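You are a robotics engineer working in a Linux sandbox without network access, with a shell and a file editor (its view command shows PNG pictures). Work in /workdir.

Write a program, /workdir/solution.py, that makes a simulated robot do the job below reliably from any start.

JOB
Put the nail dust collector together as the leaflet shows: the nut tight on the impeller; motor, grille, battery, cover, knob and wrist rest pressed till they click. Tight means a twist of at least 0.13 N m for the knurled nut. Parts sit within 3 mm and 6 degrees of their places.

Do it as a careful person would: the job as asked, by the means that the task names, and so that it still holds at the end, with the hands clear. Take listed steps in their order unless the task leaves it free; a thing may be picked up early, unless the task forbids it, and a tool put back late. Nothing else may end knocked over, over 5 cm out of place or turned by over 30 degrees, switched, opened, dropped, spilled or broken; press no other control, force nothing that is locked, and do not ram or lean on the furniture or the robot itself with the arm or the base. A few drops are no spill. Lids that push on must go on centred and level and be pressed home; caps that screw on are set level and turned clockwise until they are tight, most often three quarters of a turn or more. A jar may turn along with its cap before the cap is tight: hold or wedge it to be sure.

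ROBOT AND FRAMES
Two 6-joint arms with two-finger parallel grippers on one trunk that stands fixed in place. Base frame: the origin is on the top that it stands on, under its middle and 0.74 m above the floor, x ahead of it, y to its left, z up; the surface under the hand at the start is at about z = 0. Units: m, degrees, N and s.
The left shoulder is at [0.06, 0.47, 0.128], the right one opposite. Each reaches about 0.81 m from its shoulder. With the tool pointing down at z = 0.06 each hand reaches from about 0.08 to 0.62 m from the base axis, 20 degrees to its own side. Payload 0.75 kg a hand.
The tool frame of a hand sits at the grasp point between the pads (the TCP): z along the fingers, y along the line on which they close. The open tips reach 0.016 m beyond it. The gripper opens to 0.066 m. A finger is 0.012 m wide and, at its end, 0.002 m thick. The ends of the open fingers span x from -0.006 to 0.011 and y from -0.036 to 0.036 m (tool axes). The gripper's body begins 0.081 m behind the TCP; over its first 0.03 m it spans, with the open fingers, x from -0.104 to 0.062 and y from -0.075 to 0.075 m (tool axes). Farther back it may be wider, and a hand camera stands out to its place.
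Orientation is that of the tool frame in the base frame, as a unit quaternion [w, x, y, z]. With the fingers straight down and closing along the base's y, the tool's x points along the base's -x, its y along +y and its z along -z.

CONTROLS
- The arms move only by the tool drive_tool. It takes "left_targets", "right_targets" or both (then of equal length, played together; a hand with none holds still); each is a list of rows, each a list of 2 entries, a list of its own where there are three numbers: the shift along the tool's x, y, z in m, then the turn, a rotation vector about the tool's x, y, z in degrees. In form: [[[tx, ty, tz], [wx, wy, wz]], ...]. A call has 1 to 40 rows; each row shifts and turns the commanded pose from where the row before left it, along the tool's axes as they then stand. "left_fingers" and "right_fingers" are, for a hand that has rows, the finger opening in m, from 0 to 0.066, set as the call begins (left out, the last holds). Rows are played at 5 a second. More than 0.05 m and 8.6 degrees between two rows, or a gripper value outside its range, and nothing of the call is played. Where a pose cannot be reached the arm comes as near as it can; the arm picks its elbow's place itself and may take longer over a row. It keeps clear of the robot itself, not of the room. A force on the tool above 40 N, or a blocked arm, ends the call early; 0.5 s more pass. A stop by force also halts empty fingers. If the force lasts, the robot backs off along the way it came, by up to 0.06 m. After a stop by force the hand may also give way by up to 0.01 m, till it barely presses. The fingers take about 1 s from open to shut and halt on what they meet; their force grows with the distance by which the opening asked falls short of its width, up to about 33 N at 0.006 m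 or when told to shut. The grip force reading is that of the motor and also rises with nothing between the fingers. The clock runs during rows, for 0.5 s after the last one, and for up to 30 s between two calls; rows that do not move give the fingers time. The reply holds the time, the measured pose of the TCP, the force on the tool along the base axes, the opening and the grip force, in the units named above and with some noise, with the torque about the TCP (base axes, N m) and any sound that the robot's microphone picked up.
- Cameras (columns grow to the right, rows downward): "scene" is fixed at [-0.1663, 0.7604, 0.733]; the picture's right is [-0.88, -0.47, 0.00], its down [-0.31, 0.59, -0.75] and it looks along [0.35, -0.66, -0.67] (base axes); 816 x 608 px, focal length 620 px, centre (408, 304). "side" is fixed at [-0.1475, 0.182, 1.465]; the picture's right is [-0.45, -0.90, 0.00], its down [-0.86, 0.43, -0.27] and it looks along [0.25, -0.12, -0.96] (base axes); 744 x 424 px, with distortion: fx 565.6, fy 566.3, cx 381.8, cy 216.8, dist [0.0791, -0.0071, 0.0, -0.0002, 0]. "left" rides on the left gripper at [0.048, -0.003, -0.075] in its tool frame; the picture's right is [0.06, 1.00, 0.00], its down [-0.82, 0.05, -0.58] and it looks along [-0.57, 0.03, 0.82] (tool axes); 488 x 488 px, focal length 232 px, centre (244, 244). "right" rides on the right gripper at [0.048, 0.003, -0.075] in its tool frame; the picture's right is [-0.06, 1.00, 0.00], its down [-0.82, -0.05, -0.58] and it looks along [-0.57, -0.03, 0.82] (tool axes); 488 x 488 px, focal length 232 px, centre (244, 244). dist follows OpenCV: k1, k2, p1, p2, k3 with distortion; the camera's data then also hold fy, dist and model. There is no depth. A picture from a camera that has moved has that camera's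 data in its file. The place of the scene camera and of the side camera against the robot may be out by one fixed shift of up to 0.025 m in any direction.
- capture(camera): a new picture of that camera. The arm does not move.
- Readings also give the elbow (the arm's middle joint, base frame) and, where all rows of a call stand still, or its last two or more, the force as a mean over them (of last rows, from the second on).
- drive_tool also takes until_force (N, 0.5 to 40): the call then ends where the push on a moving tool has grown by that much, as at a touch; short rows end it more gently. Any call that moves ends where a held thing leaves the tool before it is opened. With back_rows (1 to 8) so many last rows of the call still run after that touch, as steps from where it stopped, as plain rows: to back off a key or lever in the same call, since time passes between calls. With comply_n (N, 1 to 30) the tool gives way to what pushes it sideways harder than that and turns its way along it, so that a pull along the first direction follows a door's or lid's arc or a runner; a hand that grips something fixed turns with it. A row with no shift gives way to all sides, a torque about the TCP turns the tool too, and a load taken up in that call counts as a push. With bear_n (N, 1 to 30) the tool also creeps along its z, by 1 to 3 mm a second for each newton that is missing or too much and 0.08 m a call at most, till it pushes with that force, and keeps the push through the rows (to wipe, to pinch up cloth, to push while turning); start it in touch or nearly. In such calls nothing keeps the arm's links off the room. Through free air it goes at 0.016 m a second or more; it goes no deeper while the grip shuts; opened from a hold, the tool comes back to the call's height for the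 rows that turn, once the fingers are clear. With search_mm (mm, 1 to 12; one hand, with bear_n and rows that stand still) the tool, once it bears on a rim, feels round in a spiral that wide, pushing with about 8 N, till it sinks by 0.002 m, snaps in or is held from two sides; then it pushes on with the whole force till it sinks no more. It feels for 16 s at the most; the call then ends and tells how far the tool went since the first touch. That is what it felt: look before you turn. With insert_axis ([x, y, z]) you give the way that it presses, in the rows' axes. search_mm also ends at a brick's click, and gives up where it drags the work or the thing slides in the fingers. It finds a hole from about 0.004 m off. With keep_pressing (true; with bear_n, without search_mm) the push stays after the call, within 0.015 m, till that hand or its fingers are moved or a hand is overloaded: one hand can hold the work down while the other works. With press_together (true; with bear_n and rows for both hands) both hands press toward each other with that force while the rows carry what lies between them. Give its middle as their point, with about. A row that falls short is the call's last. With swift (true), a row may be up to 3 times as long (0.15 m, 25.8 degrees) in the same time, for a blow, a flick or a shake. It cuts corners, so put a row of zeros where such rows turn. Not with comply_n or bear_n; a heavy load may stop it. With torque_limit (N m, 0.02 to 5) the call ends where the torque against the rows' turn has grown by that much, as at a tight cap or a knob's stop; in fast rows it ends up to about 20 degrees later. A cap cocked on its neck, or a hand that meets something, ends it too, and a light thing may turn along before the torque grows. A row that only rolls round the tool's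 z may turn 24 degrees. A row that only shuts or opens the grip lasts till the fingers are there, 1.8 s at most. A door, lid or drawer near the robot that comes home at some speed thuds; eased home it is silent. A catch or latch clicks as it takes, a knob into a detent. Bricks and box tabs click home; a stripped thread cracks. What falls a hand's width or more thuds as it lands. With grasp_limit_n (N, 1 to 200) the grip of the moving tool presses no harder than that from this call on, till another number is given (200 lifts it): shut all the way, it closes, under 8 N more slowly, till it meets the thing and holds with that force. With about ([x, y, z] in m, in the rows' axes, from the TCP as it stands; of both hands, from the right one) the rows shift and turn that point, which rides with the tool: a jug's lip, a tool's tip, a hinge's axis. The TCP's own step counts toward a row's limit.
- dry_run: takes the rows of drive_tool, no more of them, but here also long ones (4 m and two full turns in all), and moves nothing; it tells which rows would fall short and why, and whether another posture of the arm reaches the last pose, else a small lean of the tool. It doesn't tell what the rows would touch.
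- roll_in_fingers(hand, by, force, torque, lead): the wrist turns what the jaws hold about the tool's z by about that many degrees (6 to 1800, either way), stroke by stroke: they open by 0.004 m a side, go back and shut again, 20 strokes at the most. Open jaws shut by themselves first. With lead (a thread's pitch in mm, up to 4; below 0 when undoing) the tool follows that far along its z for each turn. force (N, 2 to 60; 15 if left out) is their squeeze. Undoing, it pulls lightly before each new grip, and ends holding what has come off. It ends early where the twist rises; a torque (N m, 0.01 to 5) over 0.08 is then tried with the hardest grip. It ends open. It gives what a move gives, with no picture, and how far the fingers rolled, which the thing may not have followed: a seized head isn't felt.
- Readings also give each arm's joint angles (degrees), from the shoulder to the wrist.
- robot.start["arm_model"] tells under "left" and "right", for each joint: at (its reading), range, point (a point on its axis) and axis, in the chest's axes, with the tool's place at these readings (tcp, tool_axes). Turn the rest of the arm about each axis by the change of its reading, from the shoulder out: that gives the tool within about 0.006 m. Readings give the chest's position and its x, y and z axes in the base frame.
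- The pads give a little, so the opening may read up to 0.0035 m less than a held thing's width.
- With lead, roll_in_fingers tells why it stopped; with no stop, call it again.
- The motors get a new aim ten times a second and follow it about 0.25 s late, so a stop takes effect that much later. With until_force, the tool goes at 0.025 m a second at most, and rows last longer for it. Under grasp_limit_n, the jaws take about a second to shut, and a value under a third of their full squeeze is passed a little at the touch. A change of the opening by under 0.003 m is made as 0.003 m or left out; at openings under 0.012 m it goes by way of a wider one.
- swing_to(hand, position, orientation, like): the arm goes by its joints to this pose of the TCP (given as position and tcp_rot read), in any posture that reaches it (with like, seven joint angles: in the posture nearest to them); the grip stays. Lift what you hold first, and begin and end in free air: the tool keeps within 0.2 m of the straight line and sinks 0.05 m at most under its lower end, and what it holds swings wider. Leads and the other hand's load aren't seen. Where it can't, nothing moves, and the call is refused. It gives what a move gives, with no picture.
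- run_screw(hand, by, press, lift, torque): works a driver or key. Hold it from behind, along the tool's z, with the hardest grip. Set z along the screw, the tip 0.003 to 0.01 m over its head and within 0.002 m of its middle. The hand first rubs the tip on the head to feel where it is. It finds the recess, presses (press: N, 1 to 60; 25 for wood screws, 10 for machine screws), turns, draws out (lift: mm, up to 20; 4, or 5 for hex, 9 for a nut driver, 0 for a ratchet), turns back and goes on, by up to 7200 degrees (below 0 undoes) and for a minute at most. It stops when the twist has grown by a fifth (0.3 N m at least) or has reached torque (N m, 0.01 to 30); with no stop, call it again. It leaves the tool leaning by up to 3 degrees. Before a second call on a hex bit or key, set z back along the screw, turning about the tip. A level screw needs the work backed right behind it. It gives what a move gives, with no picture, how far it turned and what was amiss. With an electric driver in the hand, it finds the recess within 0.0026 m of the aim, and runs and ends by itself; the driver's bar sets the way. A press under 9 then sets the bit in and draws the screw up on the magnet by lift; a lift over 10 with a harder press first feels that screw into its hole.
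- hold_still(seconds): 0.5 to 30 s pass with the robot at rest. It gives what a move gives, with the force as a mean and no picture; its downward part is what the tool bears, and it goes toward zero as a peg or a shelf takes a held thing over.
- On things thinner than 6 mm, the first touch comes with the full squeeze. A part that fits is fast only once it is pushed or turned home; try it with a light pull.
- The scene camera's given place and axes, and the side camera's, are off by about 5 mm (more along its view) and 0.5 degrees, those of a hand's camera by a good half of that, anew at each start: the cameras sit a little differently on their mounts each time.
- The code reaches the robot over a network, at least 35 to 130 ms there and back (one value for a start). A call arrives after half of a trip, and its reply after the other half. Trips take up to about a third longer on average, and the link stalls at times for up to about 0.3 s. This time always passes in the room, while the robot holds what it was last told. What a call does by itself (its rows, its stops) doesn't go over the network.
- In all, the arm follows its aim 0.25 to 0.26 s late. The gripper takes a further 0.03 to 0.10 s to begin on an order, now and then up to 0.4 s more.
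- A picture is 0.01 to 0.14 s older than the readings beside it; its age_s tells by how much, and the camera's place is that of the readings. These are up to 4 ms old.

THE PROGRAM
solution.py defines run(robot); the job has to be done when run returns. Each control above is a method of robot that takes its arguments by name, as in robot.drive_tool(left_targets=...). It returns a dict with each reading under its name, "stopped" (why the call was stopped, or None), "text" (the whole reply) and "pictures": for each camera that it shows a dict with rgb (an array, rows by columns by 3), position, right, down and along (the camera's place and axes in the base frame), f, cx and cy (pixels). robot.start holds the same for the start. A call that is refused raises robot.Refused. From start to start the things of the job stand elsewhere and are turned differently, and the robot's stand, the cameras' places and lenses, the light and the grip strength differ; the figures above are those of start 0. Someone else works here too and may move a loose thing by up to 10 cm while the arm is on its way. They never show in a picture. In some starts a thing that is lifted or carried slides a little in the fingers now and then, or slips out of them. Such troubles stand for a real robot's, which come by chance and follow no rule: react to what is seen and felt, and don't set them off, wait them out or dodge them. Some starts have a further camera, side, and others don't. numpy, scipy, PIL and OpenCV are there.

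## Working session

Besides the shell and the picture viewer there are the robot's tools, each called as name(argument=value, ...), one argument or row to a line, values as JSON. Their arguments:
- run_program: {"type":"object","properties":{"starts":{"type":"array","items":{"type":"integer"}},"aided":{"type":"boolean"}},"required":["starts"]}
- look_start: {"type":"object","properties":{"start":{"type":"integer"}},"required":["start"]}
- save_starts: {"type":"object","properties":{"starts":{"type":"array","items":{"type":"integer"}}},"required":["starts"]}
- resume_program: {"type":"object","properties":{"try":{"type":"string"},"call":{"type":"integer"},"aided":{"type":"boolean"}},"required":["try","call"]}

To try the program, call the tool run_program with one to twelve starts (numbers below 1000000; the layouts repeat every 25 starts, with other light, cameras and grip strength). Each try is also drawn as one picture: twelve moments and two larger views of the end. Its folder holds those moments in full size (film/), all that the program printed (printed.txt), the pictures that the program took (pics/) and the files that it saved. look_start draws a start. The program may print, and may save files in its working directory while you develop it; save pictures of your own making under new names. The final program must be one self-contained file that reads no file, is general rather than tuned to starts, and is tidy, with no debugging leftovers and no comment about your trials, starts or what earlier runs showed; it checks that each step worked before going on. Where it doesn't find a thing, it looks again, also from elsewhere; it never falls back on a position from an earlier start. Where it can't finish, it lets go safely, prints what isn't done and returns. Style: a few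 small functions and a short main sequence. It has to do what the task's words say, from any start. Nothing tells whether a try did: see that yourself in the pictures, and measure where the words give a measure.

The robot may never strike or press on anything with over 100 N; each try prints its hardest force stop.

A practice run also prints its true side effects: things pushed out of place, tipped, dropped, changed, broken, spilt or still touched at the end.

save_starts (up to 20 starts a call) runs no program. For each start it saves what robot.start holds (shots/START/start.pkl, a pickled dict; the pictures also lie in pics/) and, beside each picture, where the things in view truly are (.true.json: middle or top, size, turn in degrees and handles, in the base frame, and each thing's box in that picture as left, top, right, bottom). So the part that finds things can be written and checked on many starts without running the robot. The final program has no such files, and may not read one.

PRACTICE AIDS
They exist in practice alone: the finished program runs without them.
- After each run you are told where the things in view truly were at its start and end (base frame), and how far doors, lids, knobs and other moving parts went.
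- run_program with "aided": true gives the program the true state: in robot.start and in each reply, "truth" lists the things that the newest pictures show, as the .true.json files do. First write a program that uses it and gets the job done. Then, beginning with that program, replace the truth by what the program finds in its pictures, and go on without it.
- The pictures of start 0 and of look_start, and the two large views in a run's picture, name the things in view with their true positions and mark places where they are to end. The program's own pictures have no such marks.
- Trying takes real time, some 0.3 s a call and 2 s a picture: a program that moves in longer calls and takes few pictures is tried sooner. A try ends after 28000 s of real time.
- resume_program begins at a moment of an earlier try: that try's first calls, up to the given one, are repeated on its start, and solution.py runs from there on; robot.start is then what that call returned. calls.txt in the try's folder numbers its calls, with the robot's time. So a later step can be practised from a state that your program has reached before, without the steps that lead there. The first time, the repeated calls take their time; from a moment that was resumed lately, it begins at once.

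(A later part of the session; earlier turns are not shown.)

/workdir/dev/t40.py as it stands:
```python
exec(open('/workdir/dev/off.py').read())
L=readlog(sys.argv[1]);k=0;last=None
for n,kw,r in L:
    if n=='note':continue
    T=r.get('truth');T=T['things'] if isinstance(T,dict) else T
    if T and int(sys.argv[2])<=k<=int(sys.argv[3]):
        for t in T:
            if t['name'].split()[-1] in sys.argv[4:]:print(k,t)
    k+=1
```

```bash
cd /workdir; python dev/calls.py 023_start8 80 112 | cut -c1-200; python dev/t40.py 023_start8 86 153 motor | cut -c1-200 | awk '{k=$1;$1="";if($0!=l)print k,$0;l=$0}'
```

```text
80 r 12 3.3s tips [235.5  31.   32.4] z [-0.1 -3.4] q5 -16 F [-2.2, -7.5, 0.1] T 0.05 o 28.6 33.2  
81 r 8 2.2s tips [239.1  33.9  34.7] z [ 0.4 -1.8] q5 -16 F [0.5, 1.8, 1.0] T -0.11 o 28.6 32.5  
82 r 8 2.2s tips [239.7  31.7  34.7] z [ 0.6 -2.4] q5 -16 F [2.8, 7.0, -0.1] T 0.0 o 28.6 33.0  
    load motor m0.54 [-0.1  0.2  0.4] [-0.2  0.2  0.3]
    housing  m0.69 [258.6  -2.6   0.7] [-0.2 -0.6  0.7] [-0.4  0.3 -0. ] 73
84 r 8 2.5s tips [239.   31.3  31.1] z [ 0.4 -2.9] q5 -17 F [0.2, 0.7, 2.2] T -0.07 o 28.6 32.6  
85 r 8 2.2s tips [238.2  27.5  25. ] z [-0.1 -4.1] q5 -16 F [-3.6, -8.0, -0.7] T -0.11 o 28.6 33.0  
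86 r 8 2.2s tips [240.1  31.8  30.8] z [ 0.4 -2.8] q5 -16 F [-0.2, 0.5, 1.4] T -0.08 o 28.6 33.6  
87 r 8 2.2s tips [239.4  29.9  27.6] z [ 0.3 -3.3] q5 -16 F [-0.3, 2.7, 1.5] T -0.08 o 28.6 32.9  
    load motor m0.54 [0.1 0.1 0.2] [-0.7  0.2  0.3]
    housing  m0.66 [258.8  -2.5   1.2] [0.2 0.1 0.5] [-0.2 -0.2  0. ] 67
89 r 5 1.9s tips [238.8  28.6  20.8] z [-0.1 -4. ] q5 -16 F [-1.9, -8.0, 2.4] T 0.03 o 28.6 33.2  
    load motor m0.56 [-0.2 -0.2  0.5] [-0.2  0.2 -0.7]
    housing  m0.64 [258.7  -2.6   1.3] [-0.1 -0.1  0.1] [-0.1 -0.1 -0.5] 65
    tap {'name': 'motor', 'way': array([-0.39, -1.12, -3.34]), 'spot': array([-0.03, -0.03,  0.  ])}
91 r 6 2.2s tips [238.8  28.7  20.7] z [-0.1 -4. ] q5 -16 F [1.3, 1.4, 4.9] T -0.05 o 28.6 33.1  
92 r 11 2.8s tips [238.7  30.1  18.7] z [-0.1 -3.8] q5 -16 F [1.3, 3.5, 5.4] T -0.01 o 28.6 33.5  
93 r 11 2.7s tips [238.6  29.6  15.2] z [-0.1 -4.1] q5 -16 F [0.2, 0.0, 0.5] T -0.01 o 28.6 33.0  
94 r 11 1.9s tips [238.6  29.6  15. ] z [-0.1 -3.9] q5 -16 F [-0.5, -4.4, -1.6] T 0.02 o 28.6 33.2  stopped in row 7 (right hand): the force on the tool passed its limit at 44 N (the readings are from
95 r 3 1.4s tips [238.5  29.2  15.3] z [-0.1 -4.1] q5 -16 F [-0.7, -3.2, 0.0] T 0.01 o 40.6 0.1 right_fingers=0.041 grasp_limit_n=200  
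96 r 13 3.2s tips [236.4  28.3 132.3] z [-0.5 -3.9] q5 -17 F [-5.4, -11.6, -3.2] T -0.06 o 40.6 0.1  
97 r 28 8.3s tips [ 317.7 -473.8  271. ] z [-10.5   1.6] q5 1 F [6.3, 1.0, 3.6] T 0.03 o 40.6 0.1  
98 l 25 5.7s tips [241.5  22.1 114.5] z [1.1 0.4] q5 -8 F [-1.6, 7.8, -1.6] T 0.08 o 66.0 0.1 left_fingers=0.066 grasp_limit_n=200  
    housing  m0.83 [258.1  -2.8   0.1] [-0.6 -0.2 -1.1] [0.7 0.2 0.4] 222
    after {'name': 'motor', 'way': array([-0.7 ,  0.79,  3.71, -0.04,  0.03, -0.01]), 'match': np.float64(0.726999122944603)}
100 l 6 2.8s tips [241.1  21.6 114.6] z [1.3 0.4] q5 -8 F [-1.8, 5.3, -0.6] T 0.04 o 12.4 0.0 left_fingers=0.012 grasp_limit_n=200  
101 l 11 2.8s tips [238.8  24.   55.6] z [ 0.1 -0.4] q5 -8 F [0.3, 0.2, 2.2] T -0.01 o 12.4 0.1  
102 l 6 1.8s tips [236.8  26.2  53.1] z [-0.6  0.4] q5 -8 F [-2.0, 4.6, 0.8] T 0.03 o 12.4 0.1  
103 l 6 1.8s tips [238.5  24.5  53.5] z [-0.1  0. ] q5 -8 F [-1.2, 4.1, -0.3] T 0.09 o 12.4 0.1  
104 l 6 1.7s tips [238.7  23.8  53.4] z [-0.3 -0.3] q5 -8 F [0.8, -3.9, 0.1] T 0.03 o 12.4 0.0  
105 l 6 1.8s tips [238.3  25.4  51.4] z [-0.3 -0. ] q5 -8 F [0.8, -0.9, 2.5] T 0.07 o 12.4 0.1  
106 l 6 1.8s tips [238.9  26.3  52.1] z [-0.1  0.3] q5 -8 F [-1.0, 2.7, -2.2] T 0.03 o 12.4 0.0  
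107 l 6 1.8s tips [238.7  24.6  52.5] z [-0.2 -0.2] q5 -9 F [-1.5, 3.3, 0.4] T 0.04 o 12.4 0.1  
108 l 6 1.8s tips [238.3  25.9  52.5] z [-0.3  0.2] q5 -8 F [-2.0, 2.9, 0.3] T 0.07 o 12.4 0.1  
109 l 6 1.8s tips [239.5  24.8  53.1] z [-0.  -0.1] q5 -8 F [0.5, -1.1, -0.2] T 0.04 o 12.4 0.1  
110 l 6 1.8s tips [237.4  25.4  52.9] z [-0.5  0.1] q5 -9 F [-0.4, 0.8, 0.1] T 0.05 o 12.4 0.0  
111 l 6 1.7s tips [238.6  24.5  53.1] z [-0.4 -0.1] q5 -9 F [-0.8, 0.5, 0.2] T 0.0 o 12.4 0.0  
112 l 6 1.8s tips [238.5  25.4  52.5] z [-0.2  0.1] q5 -8 F [3.2, -6.0, 0.5] T -0.01 o 12.4 0.0  
86  {'name': 'fan motor', 'centre': [0.241, 0.032, 0.041], 'size': [0.032, 0.032, 0.04], 'yaw': -180.0, 'tilt': 3, 'foot_top_z': [0.02, 0.062]}
87  {'name': 'fan motor', 'centre': [0.24, 0.031, 0.038], 'size': [0.032, 0.032, 0.04], 'yaw': -180.0, 'tilt': 3, 'foot_top_z': [0.017, 0.059]}
88  {'name': 'fan motor', 'centre': [0.24, 0.03, 0.038], 'size': [0.032, 0.032, 0.04], 'yaw': -180.0, 'tilt': 3, 'foot_top_z': [0.017, 0.059]}
89  {'name': 'fan motor', 'centre': [0.24, 0.029, 0.031], 'size': [0.032, 0.032, 0.04], 'yaw': -180.0, 'tilt': 4, 'foot_top_z': [0.01, 0.052]}
92  {'name': 'fan motor', 'centre': [0.24, 0.032, 0.029], 'size': [0.032, 0.032, 0.04], 'yaw': -180.0, 'tilt': 12, 'foot_top_z': [0.006, 0.052]}
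93  {'name': 'fan motor', 'centre': [0.24, 0.031, 0.029], 'size': [0.032, 0.032, 0.04], 'yaw': -180.0, 'tilt': 12, 'foot_top_z': [0.006, 0.052]}
```

```bash
cd /workdir; cat runs/023_start7/marks.txt | tail -2; python dev/calls.py 023_start7 484 530 | cut -c1-180; python dev/t40.py 023_start7 490 530 rest | cut -c1-200 | awk '{k=$1;$1="";if($0!=l)print k,$0;l=$0}'
```

```text
453 rest
469 over rest
484 r 11 2.0s tips [376.6 -97.5  79.4] z [0.3 0.9] q5 -37 F [0.2, 1.2, 3.5] T -0.01 o 37.1 32.3  stopped in row 8 (right hand): the force on the tool passed its limit at 40 N (the 
485 r 3 1.4s tips [376.7 -97.4  79.4] z [0.3 0.9] q5 -37 F [0.7, 1.1, 0.1] T -0.01 o 49.0 0.1 right_fingers=0.049 grasp_limit_n=200  
486 r 9 2.4s tips [374.3 -97.5 129.7] z [0.3 0.5] q5 -37 F [0.8, 0.0, -2.7] T 0.0 o 49.0 0.1  
487 r 3 1.2s tips [376.3 -96.1 116.6] z [0.7 0.9] q5 -37 F [0.3, -0.1, 1.7] T 0.04 o 66.0 0.1 right_fingers=0.066 grasp_limit_n=200  
    housing  m0.98 [302.8 -98.8   0.4] [-0.9  2.3 -0.1] [0.1 0.1 0. ] 36
    after {'name': 'rest', 'way': array([2.86, 0.06, 1.76, 0.01, 0.01, 0.02]), 'match': np.float64(0.4198816564898694)}
489 r 6 2.7s tips [376.2 -97.1 115.5] z [0.7 0.5] q5 -37 F [-1.4, -0.7, 1.4] T 0.02 o 12.2 0.1 right_fingers=0.012 grasp_limit_n=200  
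490 r 8 2.1s tips [370.4 -94.8 118. ] z [3.2 3.6] q5 -36 F [1.2, 0.7, 2.4] T -0.06 o 12.2 0.1  
491 r 8 2.2s tips [373.1 -93.8 116.8] z [3.2 3.7] q5 -36 F [-0.4, 0.5, 1.8] T -0.11 o 12.2 0.1  
492 r 8 2.2s tips [374.4 -95.5 115.8] z [3.6 3.3] q5 -36 F [1.9, 1.5, 0.0] T -0.02 o 12.2 0.2  
493 r 15 18.1s tips [373.4 -96.4 101. ] z [4.7 4.9] q5 -36 F [4.4, 7.5, 10.4] T -0.07 o 12.2 0.1 bear_n=8 search_mm=2.5  
494 r 10 1.0s tips [373.  -96.6 101.1] z [4.7 5.1] q5 -36 F [-2.1, -2.8, -0.6] T 0.05 o 12.2 0.1 until_force=0.5  stopped in row 2 (right hand): the force on the tool changed by as
495 r 11 2.8s tips [372.4 -97.3 101.1] z [4.5 4.8] q5 -36 F [-3.0, -3.5, -0.8] T -0.03 o 12.2 0.2  
496 r 11 2.7s tips [372.2 -97.  101.1] z [4.4 4.7] q5 -36 F [-2.8, -3.6, -0.1] T -0.04 o 12.2 0.1  
497 r 11 1.9s tips [372.3 -96.9 100.9] z [4.2 4.7] q5 -36 F [0.5, -0.3, 3.6] T 0.02 o 12.2 0.0  stopped in row 7 (right hand): the force on the tool passed its limit at 40 N (the r
498 r 7 1.9s tips [370.6 -98.7 124.2] z [3.8 4.2] q5 -36 F [0.3, 0.1, -3.0] T -0.05 o 12.2 0.1  
499 r 3 1.3s tips [373.2 -95.3 113.1] z [0.  0.3] q5 -36 F [-6.6, -5.8, -1.8] T -0.04 o 66.0 0.0 right_fingers=0.066 grasp_limit_n=200  
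    housing  m0.98 [302.7 -99.2   0.3] [-0.2 -0.4 -0. ] [-0.   0.1  0.1] 37
    after {'name': 'rest', 'way': array([-1.14,  0.04,  5.76, -0.03, -0.01,  0.01]), 'match': np.float64(0.36685345965158533)}
501 r 6 2.7s tips [374.  -94.7 113.3] z [0.1 0.4] q5 -36 F [-2.2, -2.1, -1.1] T 0.07 o 12.2 0.0 right_fingers=0.012 grasp_limit_n=200  
502 r 6 1.7s tips [374.5 -95.9 115.2] z [0.  0.2] q5 -36 F [-2.5, -2.8, -3.2] T -0.05 o 12.2 0.0  
503 r 6 1.8s tips [374.5 -95.2 115.3] z [0.  0.3] q5 -36 F [0.8, 0.7, -1.1] T -0.09 o 12.2 0.2  
504 r 6 1.8s tips [374.1 -95.6 115.5] z [-0.1  0.2] q5 -36 F [-0.1, 0.3, -0.1] T -0.06 o 12.2 0.1  
505 r 6 1.7s tips [374.5 -95.  115.7] z [0.  0.5] q5 -37 F [2.4, 2.7, 1.4] T -0.03 o 12.2 0.1  
506 r 6 1.8s tips [374.2 -95.3 115.6] z [0.  0.3] q5 -36 F [2.5, 2.5, 0.1] T 0.07 o 12.2 0.0  
507 r 6 1.8s tips [373.7 -96.3 115.5] z [-0.2  0.1] q5 -36 F [-3.4, -4.1, -0.4] T -0.02 o 12.2 0.1  
508 r 6 1.8s tips [376.1 -93.7 116.1] z [0.4 0.7] q5 -36 F [2.3, 1.2, -0.4] T -0.04 o 12.2 0.0  
509 r 8 2.1s tips [374.8 -94.8 114. ] z [2.9 3.4] q5 -36 F [-2.6, -1.5, 0.0] T -0.04 o 12.2 0.0  
510 r 15 20.0s tips [371.9 -99.   71.1] z [3.3 4.8] q5 -37 F [1.4, 4.8, 10.8] T 0.03 o 12.6 0.8 bear_n=25 search_mm=2.5  
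511 r 10 0.9s tips [371.8 -99.   71.3] z [3.3 4.8] q5 -37 F [0.0, 1.8, 3.0] T -0.02 o 12.6 0.4 until_force=0.5  stopped in row 2 (right hand): the force on the tool changed by as m
512 r 11 2.8s tips [371.7 -99.1  71.2] z [3.2 4.7] q5 -37 F [0.5, -0.4, 3.4] T 0.01 o 12.2 0.2  
513 r 11 2.8s tips [371.6 -99.1  71.2] z [3.2 4.7] q5 -37 F [0.0, -1.4, 1.8] T 0.0 o 12.2 0.1  
514 r 11 2.8s tips [371.6 -99.1  71.2] z [3.1 4.7] q5 -37 F [-3.3, -3.0, 0.1] T 0.05 o 12.2 0.4  
515 r 9 2.3s tips [371.4 -98.1 127.1] z [2.7 4.2] q5 -36 F [0.0, 0.7, -3.4] T -0.02 o 12.2 0.0  
516 r 3 1.3s tips [373.4 -98.  114.3] z [0.2 0.8] q5 -36 F [-4.9, -6.5, -1.5] T 0.01 o 66.0 0.1 right_fingers=0.066 grasp_limit_n=200  
    housing  m0.98 [302.4 -98.9   0.4] [-0.3  0.3  0.1] [-0.   0.1 -0. ] 37
    after {'name': 'rest', 'way': array([-0.92, -0.02,  7.62,  0.  , -0.01, -0.  ]), 'match': np.float64(0.6788690406398892)}
518 r 6 2.7s tips [374.6 -96.7 115. ] z [0.3 0.7] q5 -36 F [-1.9, -3.2, 0.8] T -0.03 o 12.2 0.1 right_fingers=0.012 grasp_limit_n=200  
519 r 8 2.1s tips [376.4 -95.5 115.7] z [3.  3.4] q5 -36 F [-0.9, -0.2, 2.1] T -0.06 o 12.2 0.1  
520 r 8 2.2s tips [375.4 -94.5 116.4] z [2.6 3.6] q5 -36 F [2.5, 2.8, 1.2] T -0.04 o 12.2 0.1  
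521 r 8 2.2s tips [374.7 -95.3 116.1] z [2.4 3.3] q5 -36 F [2.5, 2.0, 0.4] T 0.01 o 12.2 0.0  
522 r 15 20.1s tips [371.  -99.5  71.1] z [2.9 5.3] q5 -37 F [2.3, 5.0, 10.6] T 0.05 o 12.6 0.5 bear_n=25 search_mm=2.5  
523 r 10 1.0s tips [370.8 -99.5  71.2] z [3.  5.4] q5 -37 F [0.7, 1.2, 2.0] T 0.05 o 12.6 0.0 until_force=0.5  stopped in row 2 (right hand): the force on the tool changed by as mu
524 r 11 2.8s tips [370.8 -99.5  71.2] z [3.  5.4] q5 -37 F [0.5, 0.8, 0.5] T -0.01 o 12.2 0.1  
525 r 11 2.7s tips [ 370.2 -100.5   71.1] z [2.8 5. ] q5 -37 F [-2.9, -5.3, -0.5] T 0.03 o 12.2 0.0  
526 r 11 2.8s tips [ 370.3 -100.5   71. ] z [2.9 4.9] q5 -37 F [-2.0, -3.7, -0.8] T 0.02 o 12.2 0.0  
527 r 9 2.4s tips [ 370.7 -101.3  126. ] z [2.4 3.9] q5 -36 F [-0.1, 0.1, -2.3] T 0.02 o 12.2 0.0  
528 l 3 1.3s tips [315.6 470.7 275.4] z [-9.7 -1.8] q5 -3 F [2.0, 0.3, 1.0] T 0.01 o 55.1 0.1 left_fingers=0.055 grasp_limit_n=200  
529 r 3 1.4s tips [ 371.  -101.   127.5] z [2.5 4.2] q5 -36 F [1.4, 1.2, -2.7] T 0.03 o 22.4 0.1 right_fingers=0.022 grasp_limit_n=200  
530 r 21 4.8s tips [ 314.1 -469.8  275.4] z [-9.1  1.3] q5 3 F [5.0, 0.7, 2.9] T 0.08 o 22.4 0.0  
490  {'name': 'wrist rest', 'centre': [0.384, -0.052, 0.093], 'size': [0.18, 0.038, 0.026], 'yaw': 90.0, 'tilt': 6, 'foot_top_z': [0.07, 0.116]}
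493  {'name': 'wrist rest', 'centre': [0.385, -0.051, 0.094], 'size': [0.18, 0.038, 0.026], 'yaw': 90.0, 'tilt': 8, 'foot_top_z': [0.069, 0.118]}
494  {'name': 'wrist rest', 'centre': [0.385, -0.051, 0.094], 'size': [0.18, 0.038, 0.026], 'yaw': 91.0, 'tilt': 8, 'foot_top_z': [0.069, 0.118]}
495  {'name': 'wrist rest', 'centre': [0.385, -0.052, 0.093], 'size': [0.18, 0.038, 0.026], 'yaw': 90.0, 'tilt': 7, 'foot_top_z': [0.07, 0.117]}
497  {'name': 'wrist rest', 'centre': [0.385, -0.052, 0.093], 'size': [0.18, 0.038, 0.026], 'yaw': 90.0, 'tilt': 7, 'foot_top_z': [0.069, 0.117]}
498  {'name': 'wrist rest', 'centre': [0.395, -0.05, 0.089], 'size': [0.18, 0.038, 0.026], 'yaw': 91.0, 'tilt': 30, 'foot_top_z': [0.069, 0.11]}
510  {'name': 'wrist rest', 'centre': [0.431, -0.051, 0.019], 'size': [0.18, 0.038, 0.026], 'yaw': 88.0, 'tilt': 76, 'foot_top_z': [-0.003, 0.04]}
```

```bash
cd /workdir && wc -l src/*.py && cat src/i_fit.py
```

```text
  135 src/a_geo.py
  134 src/b_parts.py
  260 src/c_arm.py
  173 src/d_see.py
  116 src/e_find.py
  180 src/f_bench.py
  122 src/g_plan.py
  146 src/h_work.py
  238 src/i_fit.py
 1504 total


# ---------------------------------------------------------------- fitting

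ORDER = "motor impeller nut filter grille battery cover knob rest".split()
LOOSE = "impeller", "filter"
STROKE, SNUG, TIGHT = 45, 0.1, 0.2


def way_from(bench, arm, seat):
    return gap(bench.housing.place @ seat, arm.tool @ arm.grip)[:3]


def watch(bench, arm, seat):
    """Looks at the load and the housing; gives the load's way from this pose in the housing."""
    view = arm.look()
    watch_load(arm, view)
    watch_housing(bench, view, seat)
    return way_from(bench, arm, seat)


def tap(bench, arm, mouth, spot):
    """Lowers the load onto its guide, so far off the mouth; gives where it stops."""
    for _ in range(2):
        watch(bench, arm, mouth)
        if not arm.settle(at(*spot) @ bench.housing.place @ mouth, 0.5, arm.grip, 5):
            break
    arm.dip(way_from(bench, arm, mouth)[2] - spot[2] + 7)
    return watch(bench, arm, mouth)


def gauge(bench, arm, mouth):
    """Sets the load down beside the middle of its guide, and gives how far the camera misjudges its place."""
    ray = (arm.tool @ arm.mount - arm.tool @ arm.grip)[:3, 3]
    error = tap(bench, arm, mouth, 4 * arm.tool[:3, 1])[2] * ray / ray[2]
    say("gauge", error.round(1))  #dev
    arm.dip(-7)
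    return error


def slides_in(bench, arm, seat):
    """Lowers a load that seems to have entered its guide; tells whether it follows."""
    if arm.load.name == "nut":
        return True
    arm.straight(at(z=-2 - way_from(bench, arm, seat)[2]) @ arm.tool, 6, learn=0)
    say("in", way_from(bench, arm, seat).round(1))  #dev
    return way_from(bench, arm, seat)[2] < arm.load.sunk


def enter(bench, arm, seat):
    """Tries the load on its guide at one spot after another, and then feels round for it."""
    thing, spots = arm.load, np.random.default_rng(0).normal(0, (0.8, 0.8, 0), (400, 3))
    mouth = seat @ at(z=thing.entry)
    watch(bench, arm, mouth)
    arm.settle(bench.housing.place @ mouth, 1.5, arm.grip, 11)
    error = gauge(bench, arm, mouth) if thing.name == "nut" else np.zeros(3)
    for _ in range(4 if thing.clicks else 7):
        spot = spots[np.exp(-2 * norm(spots[:, None] - spots, axis=2) ** 2).sum(1).argmax()]
        way = tap(bench, arm, mouth, spot + error) - error
        note("tap", name=arm.load.name, way=way, spot=spot, force=arm.force)  #dev
        say("tap", way.round(1))  #dev
        if way[2] < -2 and slides_in(bench, arm, seat):
            return
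        spots = spots[norm((spots - way)[:, :2], axis=1) > 0.6]
        arm.dip(-7)
    arm.settle(at(*error) @ bench.housing.place @ mouth, 0.5, arm.grip, 5)
    arm.feel_round(6)
    press(bench, arm, thing)
    say("search")  #dev
    clicked = thing.clicks and not bench.click_due(thing)
    if not clicked and not (watch(bench, arm, mouth)[2] - error[2] < -2 and slides_in(bench, arm, seat)):
        bench.lost = True
        raise Failure("it does not go in")


def press(bench, arm, thing):
    """Pushes harder and harder till the snap is heard."""
    for force in (18, 27, 35):
        if bench.click_due(thing):
            with suppress(Failure):
                arm.push(force)
            say("p", force)  #dev


def tighten(arm, idle):
    """Turns on in small steps; tells whether the twist, beyond the joint's idle reading, has come up to TIGHT."""
    arm.fingers(0)
    twists = [0] * 4
    while len(twists) < 28 and np.mean(twists[-4:]) < TIGHT:
        arm.play([arm.rolled(arm.aim, 1.5 * len(twists) - 4 - STROKE)], rest=0)
        twists.append(arm.torque - idle)
    say("tighten", np.round(twists[4:], 2), round(idle, 2), round(arm.opening, 1))  #dev
    return np.mean(twists[-4:]) >= TIGHT or np.mean(twists[-8:]) > 0.8 * TIGHT


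def screw(bench, arm, nut, drop):
    """Runs the nut down, with the hand this much lower than it is, and tightens it where the strokes stall.

    The strokes are short and the fingers close across the arm, where it gives easily: so they do not prise the motor out.
    """
    height, home, idle = arm.tool[2, 3] - drop, arm.aim, []
    down = np.linalg.solve(arm.levers(at()), np.r_[-Z, 0, 0, 0])
    for stroke in range(48):
        squeeze = 7 if 0 < stroke < 20 else 18
        push = np.outer(np.sin(np.linspace(0, np.pi, 13)), arm.lead(squeeze / 4))
        aims = np.linspace(arm.aim, arm.rolled(home, STROKE), 13) + push
        free = arm.play(aims[1:], rest=0, opening=0, squeeze=squeeze, torque_limit=SNUG)
        idle += [arm.torque] if free else []
        say("%.0f" % (arm.tool[2, 3] - height), *["STALL"] * (not free), *["POP"] * bench.click_due(nut))  #dev
        if bench.click_due(nut):
            arm.fingers(0)
            press(bench, arm, nut)
        arm.play([arm.aim, arm.aim, arm.rolled(home, -STROKE)], rest=0, opening=nut.width + PLAY)
        home = home + down * np.clip(0.4 * (arm.tool[2, 3] - height), -2, 2)
        arm.fingers(0, 4)
        if arm.opening < nut.width - 3:
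            raise Failure("the fingers find no hold on it")
        if (stroke > 28 and stroke % 2 or not free) and tighten(arm, np.median(idle or SNUG)):
            bench.tight = True
            return
    raise GiveUp("it does not come tight")


def insert(bench, thing, plan):
    arm, seat = plan.arm, inv(level(bench.housing.place)) @ plan.goal
    checkpoint(bench, "over " + thing.name, goal=plan.goal, side=arm.side)  #dev
    enter(bench, arm, seat)
    bench.fitted[thing.name], arm.load = seat, None
    if thing.name == "nut":
        screw(bench, arm, thing, 5.5)
    press(bench, arm, thing)
    let_go(arm)
    rise(arm)


def revisit(bench, thing):
    """Looks from over its seat whether the thing lies there; gives the hand that looked and its hold on the thing."""
    search(bench, thing)
    seat = bench.fitted[thing.name]
    plan = Planner(bench, thing).seat(level(bench.housing.place) @ seat)
    if plan.arm is None:
        raise GiveUp("no hand can get at it")
    carry(bench, plan._replace(goal=level(bench.housing.place) @ seat), OPEN)
    view = plan.arm.look()
    watch_housing(bench, view, seat)
    goal = bench.housing.place @ seat
    place, match = fit(view, thing.shape, goal, spread((1.5, 1.5, 2.5), 1.5), others=bench.obstacles(thing.name))
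    way = gap(goal, place)
    note("after", name=thing.name, seat=seat, way=way, match=match, place=place)  #dev
    say("seen", way[:3].round(1), round(norm(way[3:]) / DEG), round(match, 2))  #dev
    if match < 0.3 or norm(way[:2]) > 4 or way[2] > (1.2 if thing.name in LOOSE else 9):
        del bench.fitted[thing.name]
        thing.place = place if match > 0.42 else None
        raise Failure("it does not sit in its place")
    return plan.arm, goal @ inv(plan.grip)


def secure(bench, thing):
    """Sees to it that a thing which has been put in its seat lies flat there, is tight or has clicked."""
    if thing.name in LOOSE:
        revisit(bench, thing)
    if thing.name == "nut" and not bench.tight:
        arm, hold = revisit(bench, thing)
        arm.fingers(thing.width + PLAY)
        arm.settle(hold, 0.6, over=20)
        arm.dip(20)
        screw(bench, arm, thing, 0)
        let_go(arm)
        rise(arm)
    for force in (8, 25, 25):
        if bench.click_due(thing):
            arm, hold = revisit(bench, thing)
            arm.fingers(12)
            arm.settle(hold, 1.0, over=38)
            arm.feel_round(force)
            press(bench, arm, thing)
            say("poke", gap(hold, arm.tool)[:3].round(1))  #dev
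            rise(arm)
    if bench.click_due(thing):
        raise GiveUp("it does not click")
    say(*[arm.heard for arm in bench.arms])  #dev
    for arm in bench.arms:
        arm.heard = ""


def back_off(bench, way_out):
    """Brings the hands out into the open and a load back onto the table."""
    for arm in bench.arms:
        if arm.load is None and arm.squeeze > 5:
            let_go(arm)
        rise(arm)
        if arm.load:
            carry(bench, way_out)
            set_down(way_out)


def install(bench, thing):
    """Takes the thing to its seat leg by leg, and begins anew when a step fails."""
    way_out, trouble = None, False
    for _ in range(10):
        try:
            if trouble:
                back_off(bench, way_out)
                trouble = False
            if thing.name in bench.fitted:
                return secure(bench, thing)
            checkpoint(bench, thing.name)  #dev
            plan, last = approach(bench, thing)
            say("\n" + thing.name, plan.arm.side[0], round(plan.cost, 1), "" if last else "via", round(plan.arm.reply["time"]))  #dev
            way_out = plan._replace(goal=thing.place) if last else plan
            pick(bench, thing, plan)
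            carry(bench, plan)
            if last:
                insert(bench, thing, plan)
            else:
                watch_load(plan.arm, plan.arm.look())
                set_down(plan)
        except Failure as failure:
            print(f"Trouble with the {thing.name}: {failure}.")
            trouble = True
    raise GiveUp("all tries failed")


def run(robot):
    bench, left = Bench(robot), list(ORDER)
    try:
        bench.get_bearings()
        note("cal", o=[a.offset for a in bench.arms], m=[a.mount for a in bench.arms], H=bench.housing.place)  #dev
        while left:
            install(bench, bench.things[left[0]])
            left.pop(0)
    except (Failure, GiveUp, robot.Refused) as failure:
        print(f"Not done: {', '.join(left)} ({failure}).")
    for arm in bench.arms:
        with suppress(Failure, robot.Refused):
            arm.fingers(arm.opening + PLAY)
            rise(arm)
            bench.park(arm)
```

```bash
cd /workdir && cat src/h_work.py
```

```text
# ---------------------------------------------------------------- handling

def measure(bench, thing, view, shift, degrees):
    """Corrects the place of a loose thing from a picture; tells whether it is there."""
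    (lie, frame), tilt = thing.footing(), degrees
    if not thing.aloft():
        frame, tilt = at(z=frame[2, 3]) @ level(frame), 0.3
    slack = spread((shift, shift, shift / 2), (tilt, tilt, degrees))
    place, match = fit_lie(view, thing, lie, frame, slack, bench.obstacles(thing.name))
    note("measure", name=thing.name, place=place, prior=thing.place, match=match)  #dev
    if match > 0.42:
        thing.place = place
    return match > 0.42


def watch_load(arm, view):
    """Checks that the hand still holds its load and learns how that lies in it."""
    thing, frame = arm.load, view.tool @ at(2.5, 0, 12)
    if arm.opening < thing.width - 6:
        arm.lose()
    body = inv(frame) @ view.tool @ arm.grip
    place, match = fit(view, thing.shape, frame, spread((1.5, 0.4, 1.5), (0.6, 1.5, 1.5)), body)
    if match < 0.6:
        wider = fit(view, thing.shape, frame, spread((3, 0.5, 3), (1, 4, 3)), body)
        place, match = wider if wider[1] > match + 0.1 else (place, match)
    note("load", name=arm.load.name, grip=inv(view.tool) @ place, prior=arm.grip, match=match, opening=arm.opening)  #dev
    if match < 0.33:
        raise Failure("it lies askew in the fingers")
    arm.grip = inv(view.tool) @ place


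def watch_housing(bench, view, seat):
    """Measures the housing's pose as it seems from this hand, unless the load hides it."""
    housing, arm, centre = bench.housing, view.arm, at(*seat[:2, 3], 60)
    others = bench.obstacles("housing", "leaflet", arm.load and arm.load.name)[1:]
    others += [(arm.load.shape, view.tool @ arm.grip)] if arm.load else []
    shown = len(view.visible(housing.shape, housing.place, others))
    for least, slack in ((35, spread(2.5, (0.7, 0.7, 1.5))), (70, spread((6, 6, 3), (0.7, 0.7, 3)))):
        if shown < least:
            note("hidden", shown=shown)  #dev
            return
        place, match = fit(view, housing.shape, level(housing.place) @ centre, slack, inv(centre), others, 0.1)
        note("housing", place=place, prior=housing.place, match=match, shown=shown)  #dev
        if match > 0.5:
            housing.place, bench.lost = place, False
            return
    bench.lost = True
    raise Failure("the housing is not where it was")


def search(bench, thing):
    """Looks over the table and into the housing, from other places each time, till that and the thing are found."""
    housing = bench.housing
    while thing.place is None or bench.lost:
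        if bench.searches == 8:
            raise GiveUp("the housing is lost" if bench.lost else "it is nowhere to be seen")
        bench.searches += 1
        shift = bench.searches % 3
        say("\nSEARCH")  #dev
        views = [view for arm in bench.arms for view in bench.scan(arm, shift)]
        found = locate(views, housing, TABLE, [FIXTURES])
        if found.match > 0.4:
            housing.place = level(found.place)
        bench.take_stock(views)
        if thing.place is None or bench.lost:
            near = [view for arm in bench.arms for view in bench.behold(arm, GAZES[shift:shift + 2])]
            for view in near:
                with suppress(Failure):
                    watch_housing(bench, view, at())
        if thing.place is None:
            thing.place = locate(near, thing, (housing.place[:2, 3], (160, 160)), bench.obstacles(), range(11, 85, 9)).place
            if thing.place is not None and sum(measure(bench, thing, view, 3, 3) for view in near) < 2:
                thing.place = None


def approach(bench, thing):
    """Brings a hand over the thing; gives the plan for it and whether that ends at its seat."""
    for _ in range(5):
        search(bench, thing)
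        planned = thing.place
        plan, last = Planner(bench, thing).next_leg()
        bench.make_way(plan.arm)
        bench.travel(plan.arm, plan.arm.posture(thing.place @ inv(plan.grip) @ at(z=-HOVER)), OPEN)
        view = plan.arm.look()
        if not measure(bench, thing, view, 4, 4):
            found = locate([view], thing, (thing.place[:2, 3], (140, 140)), bench.obstacles(thing.name))
            thing.place = found.place if found.sure > 0.12 else None
        elif norm(gap(planned, thing.place) / spread(9, 9)) < 1:
            return plan, last
    raise Failure("it does not stay where it is seen")


def pick(bench, thing, plan):
    """Takes the thing, with a look before each step, and lifts it."""
    arm, top = plan.arm, apply(thing.place, thing.shape.edges[:, :3])[:, 2].max()
    tool = thing.place @ inv(plan.grip)
    bench.shunned.append(tool)
    back = at(z=(top + 10 - apply(tool, TIPS * Z)[2]) / tool[2, 2])
    arm.straight(tool @ back, opening=thing.width + PLAY)
    if not measure(bench, thing, arm.look(), 2, 2):
        raise Failure("it has been moved")
    tool = thing.place @ inv(plan.grip)
    tool = at(z=max(0, 1.8 - apply(tool, TIPS * Z)[2])) @ tool
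    arm.settle(tool @ back, 1.0)
    arm.straight(tool, 8)
    arm.sink_to(apply(tool, TIPS * Z)[2])
    if not measure(bench, thing, arm.look(), 1.5, 1.5):
        raise Failure("it has been moved")
    grip = inv(arm.tool) @ thing.place
    note("pick", name=thing.name, err=gap(arm.tool, tool), tool=arm.tool)  #dev
    arm.fingers(0)
    arm.load, arm.grip = thing, at(0, -apply(grip, thing.grip * Z)[1], 0) @ grip
    watch_load(arm, arm.look())
    bench.shunned.pop()
    rise(arm)
    watch_load(arm, arm.look())


def rise(arm):
    """Lifts the hand straight up till it, or its load, is at the height for carrying, or as far as it reaches."""
    height = (arm.tool @ (arm.grip if arm.load else at(z=TIPS + 25)))[2, 3]
    for lift in np.arange(CARRY - height, 5, -10):
        if arm.posture(at(z=lift) @ arm.tool) is not None:
            return arm.straight(at(z=lift) @ arm.tool, 15)


def carry(bench, plan, opening=None):
    bench.make_way(plan.arm)
    bench.travel(plan.arm, plan.arm.posture(at(z=CARRY - plan.goal[2, 3]) @ plan.goal @ inv(plan.grip)), opening)


def let_go(arm):
    arm.load = None
    arm.fingers(arm.opening + PLAY + 2)


def set_down(plan):
    arm, thing = plan.arm, plan.arm.load
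    foot = apply(plan.goal, thing.shape.edges[:, :3])[:, 2].min()
    arm.straight(at(z=20 - foot) @ plan.goal @ inv(arm.grip), 20)
    arm.straight(at(z=-1 - foot) @ plan.goal @ inv(arm.grip), 8, learn=0)
    thing.place = level(plan.goal) if plan.goal[2, 2] > 0.5 else plan.goal
    let_go(arm)
    arm.straight(arm.tool @ at(z=-HOVER), 20)
```

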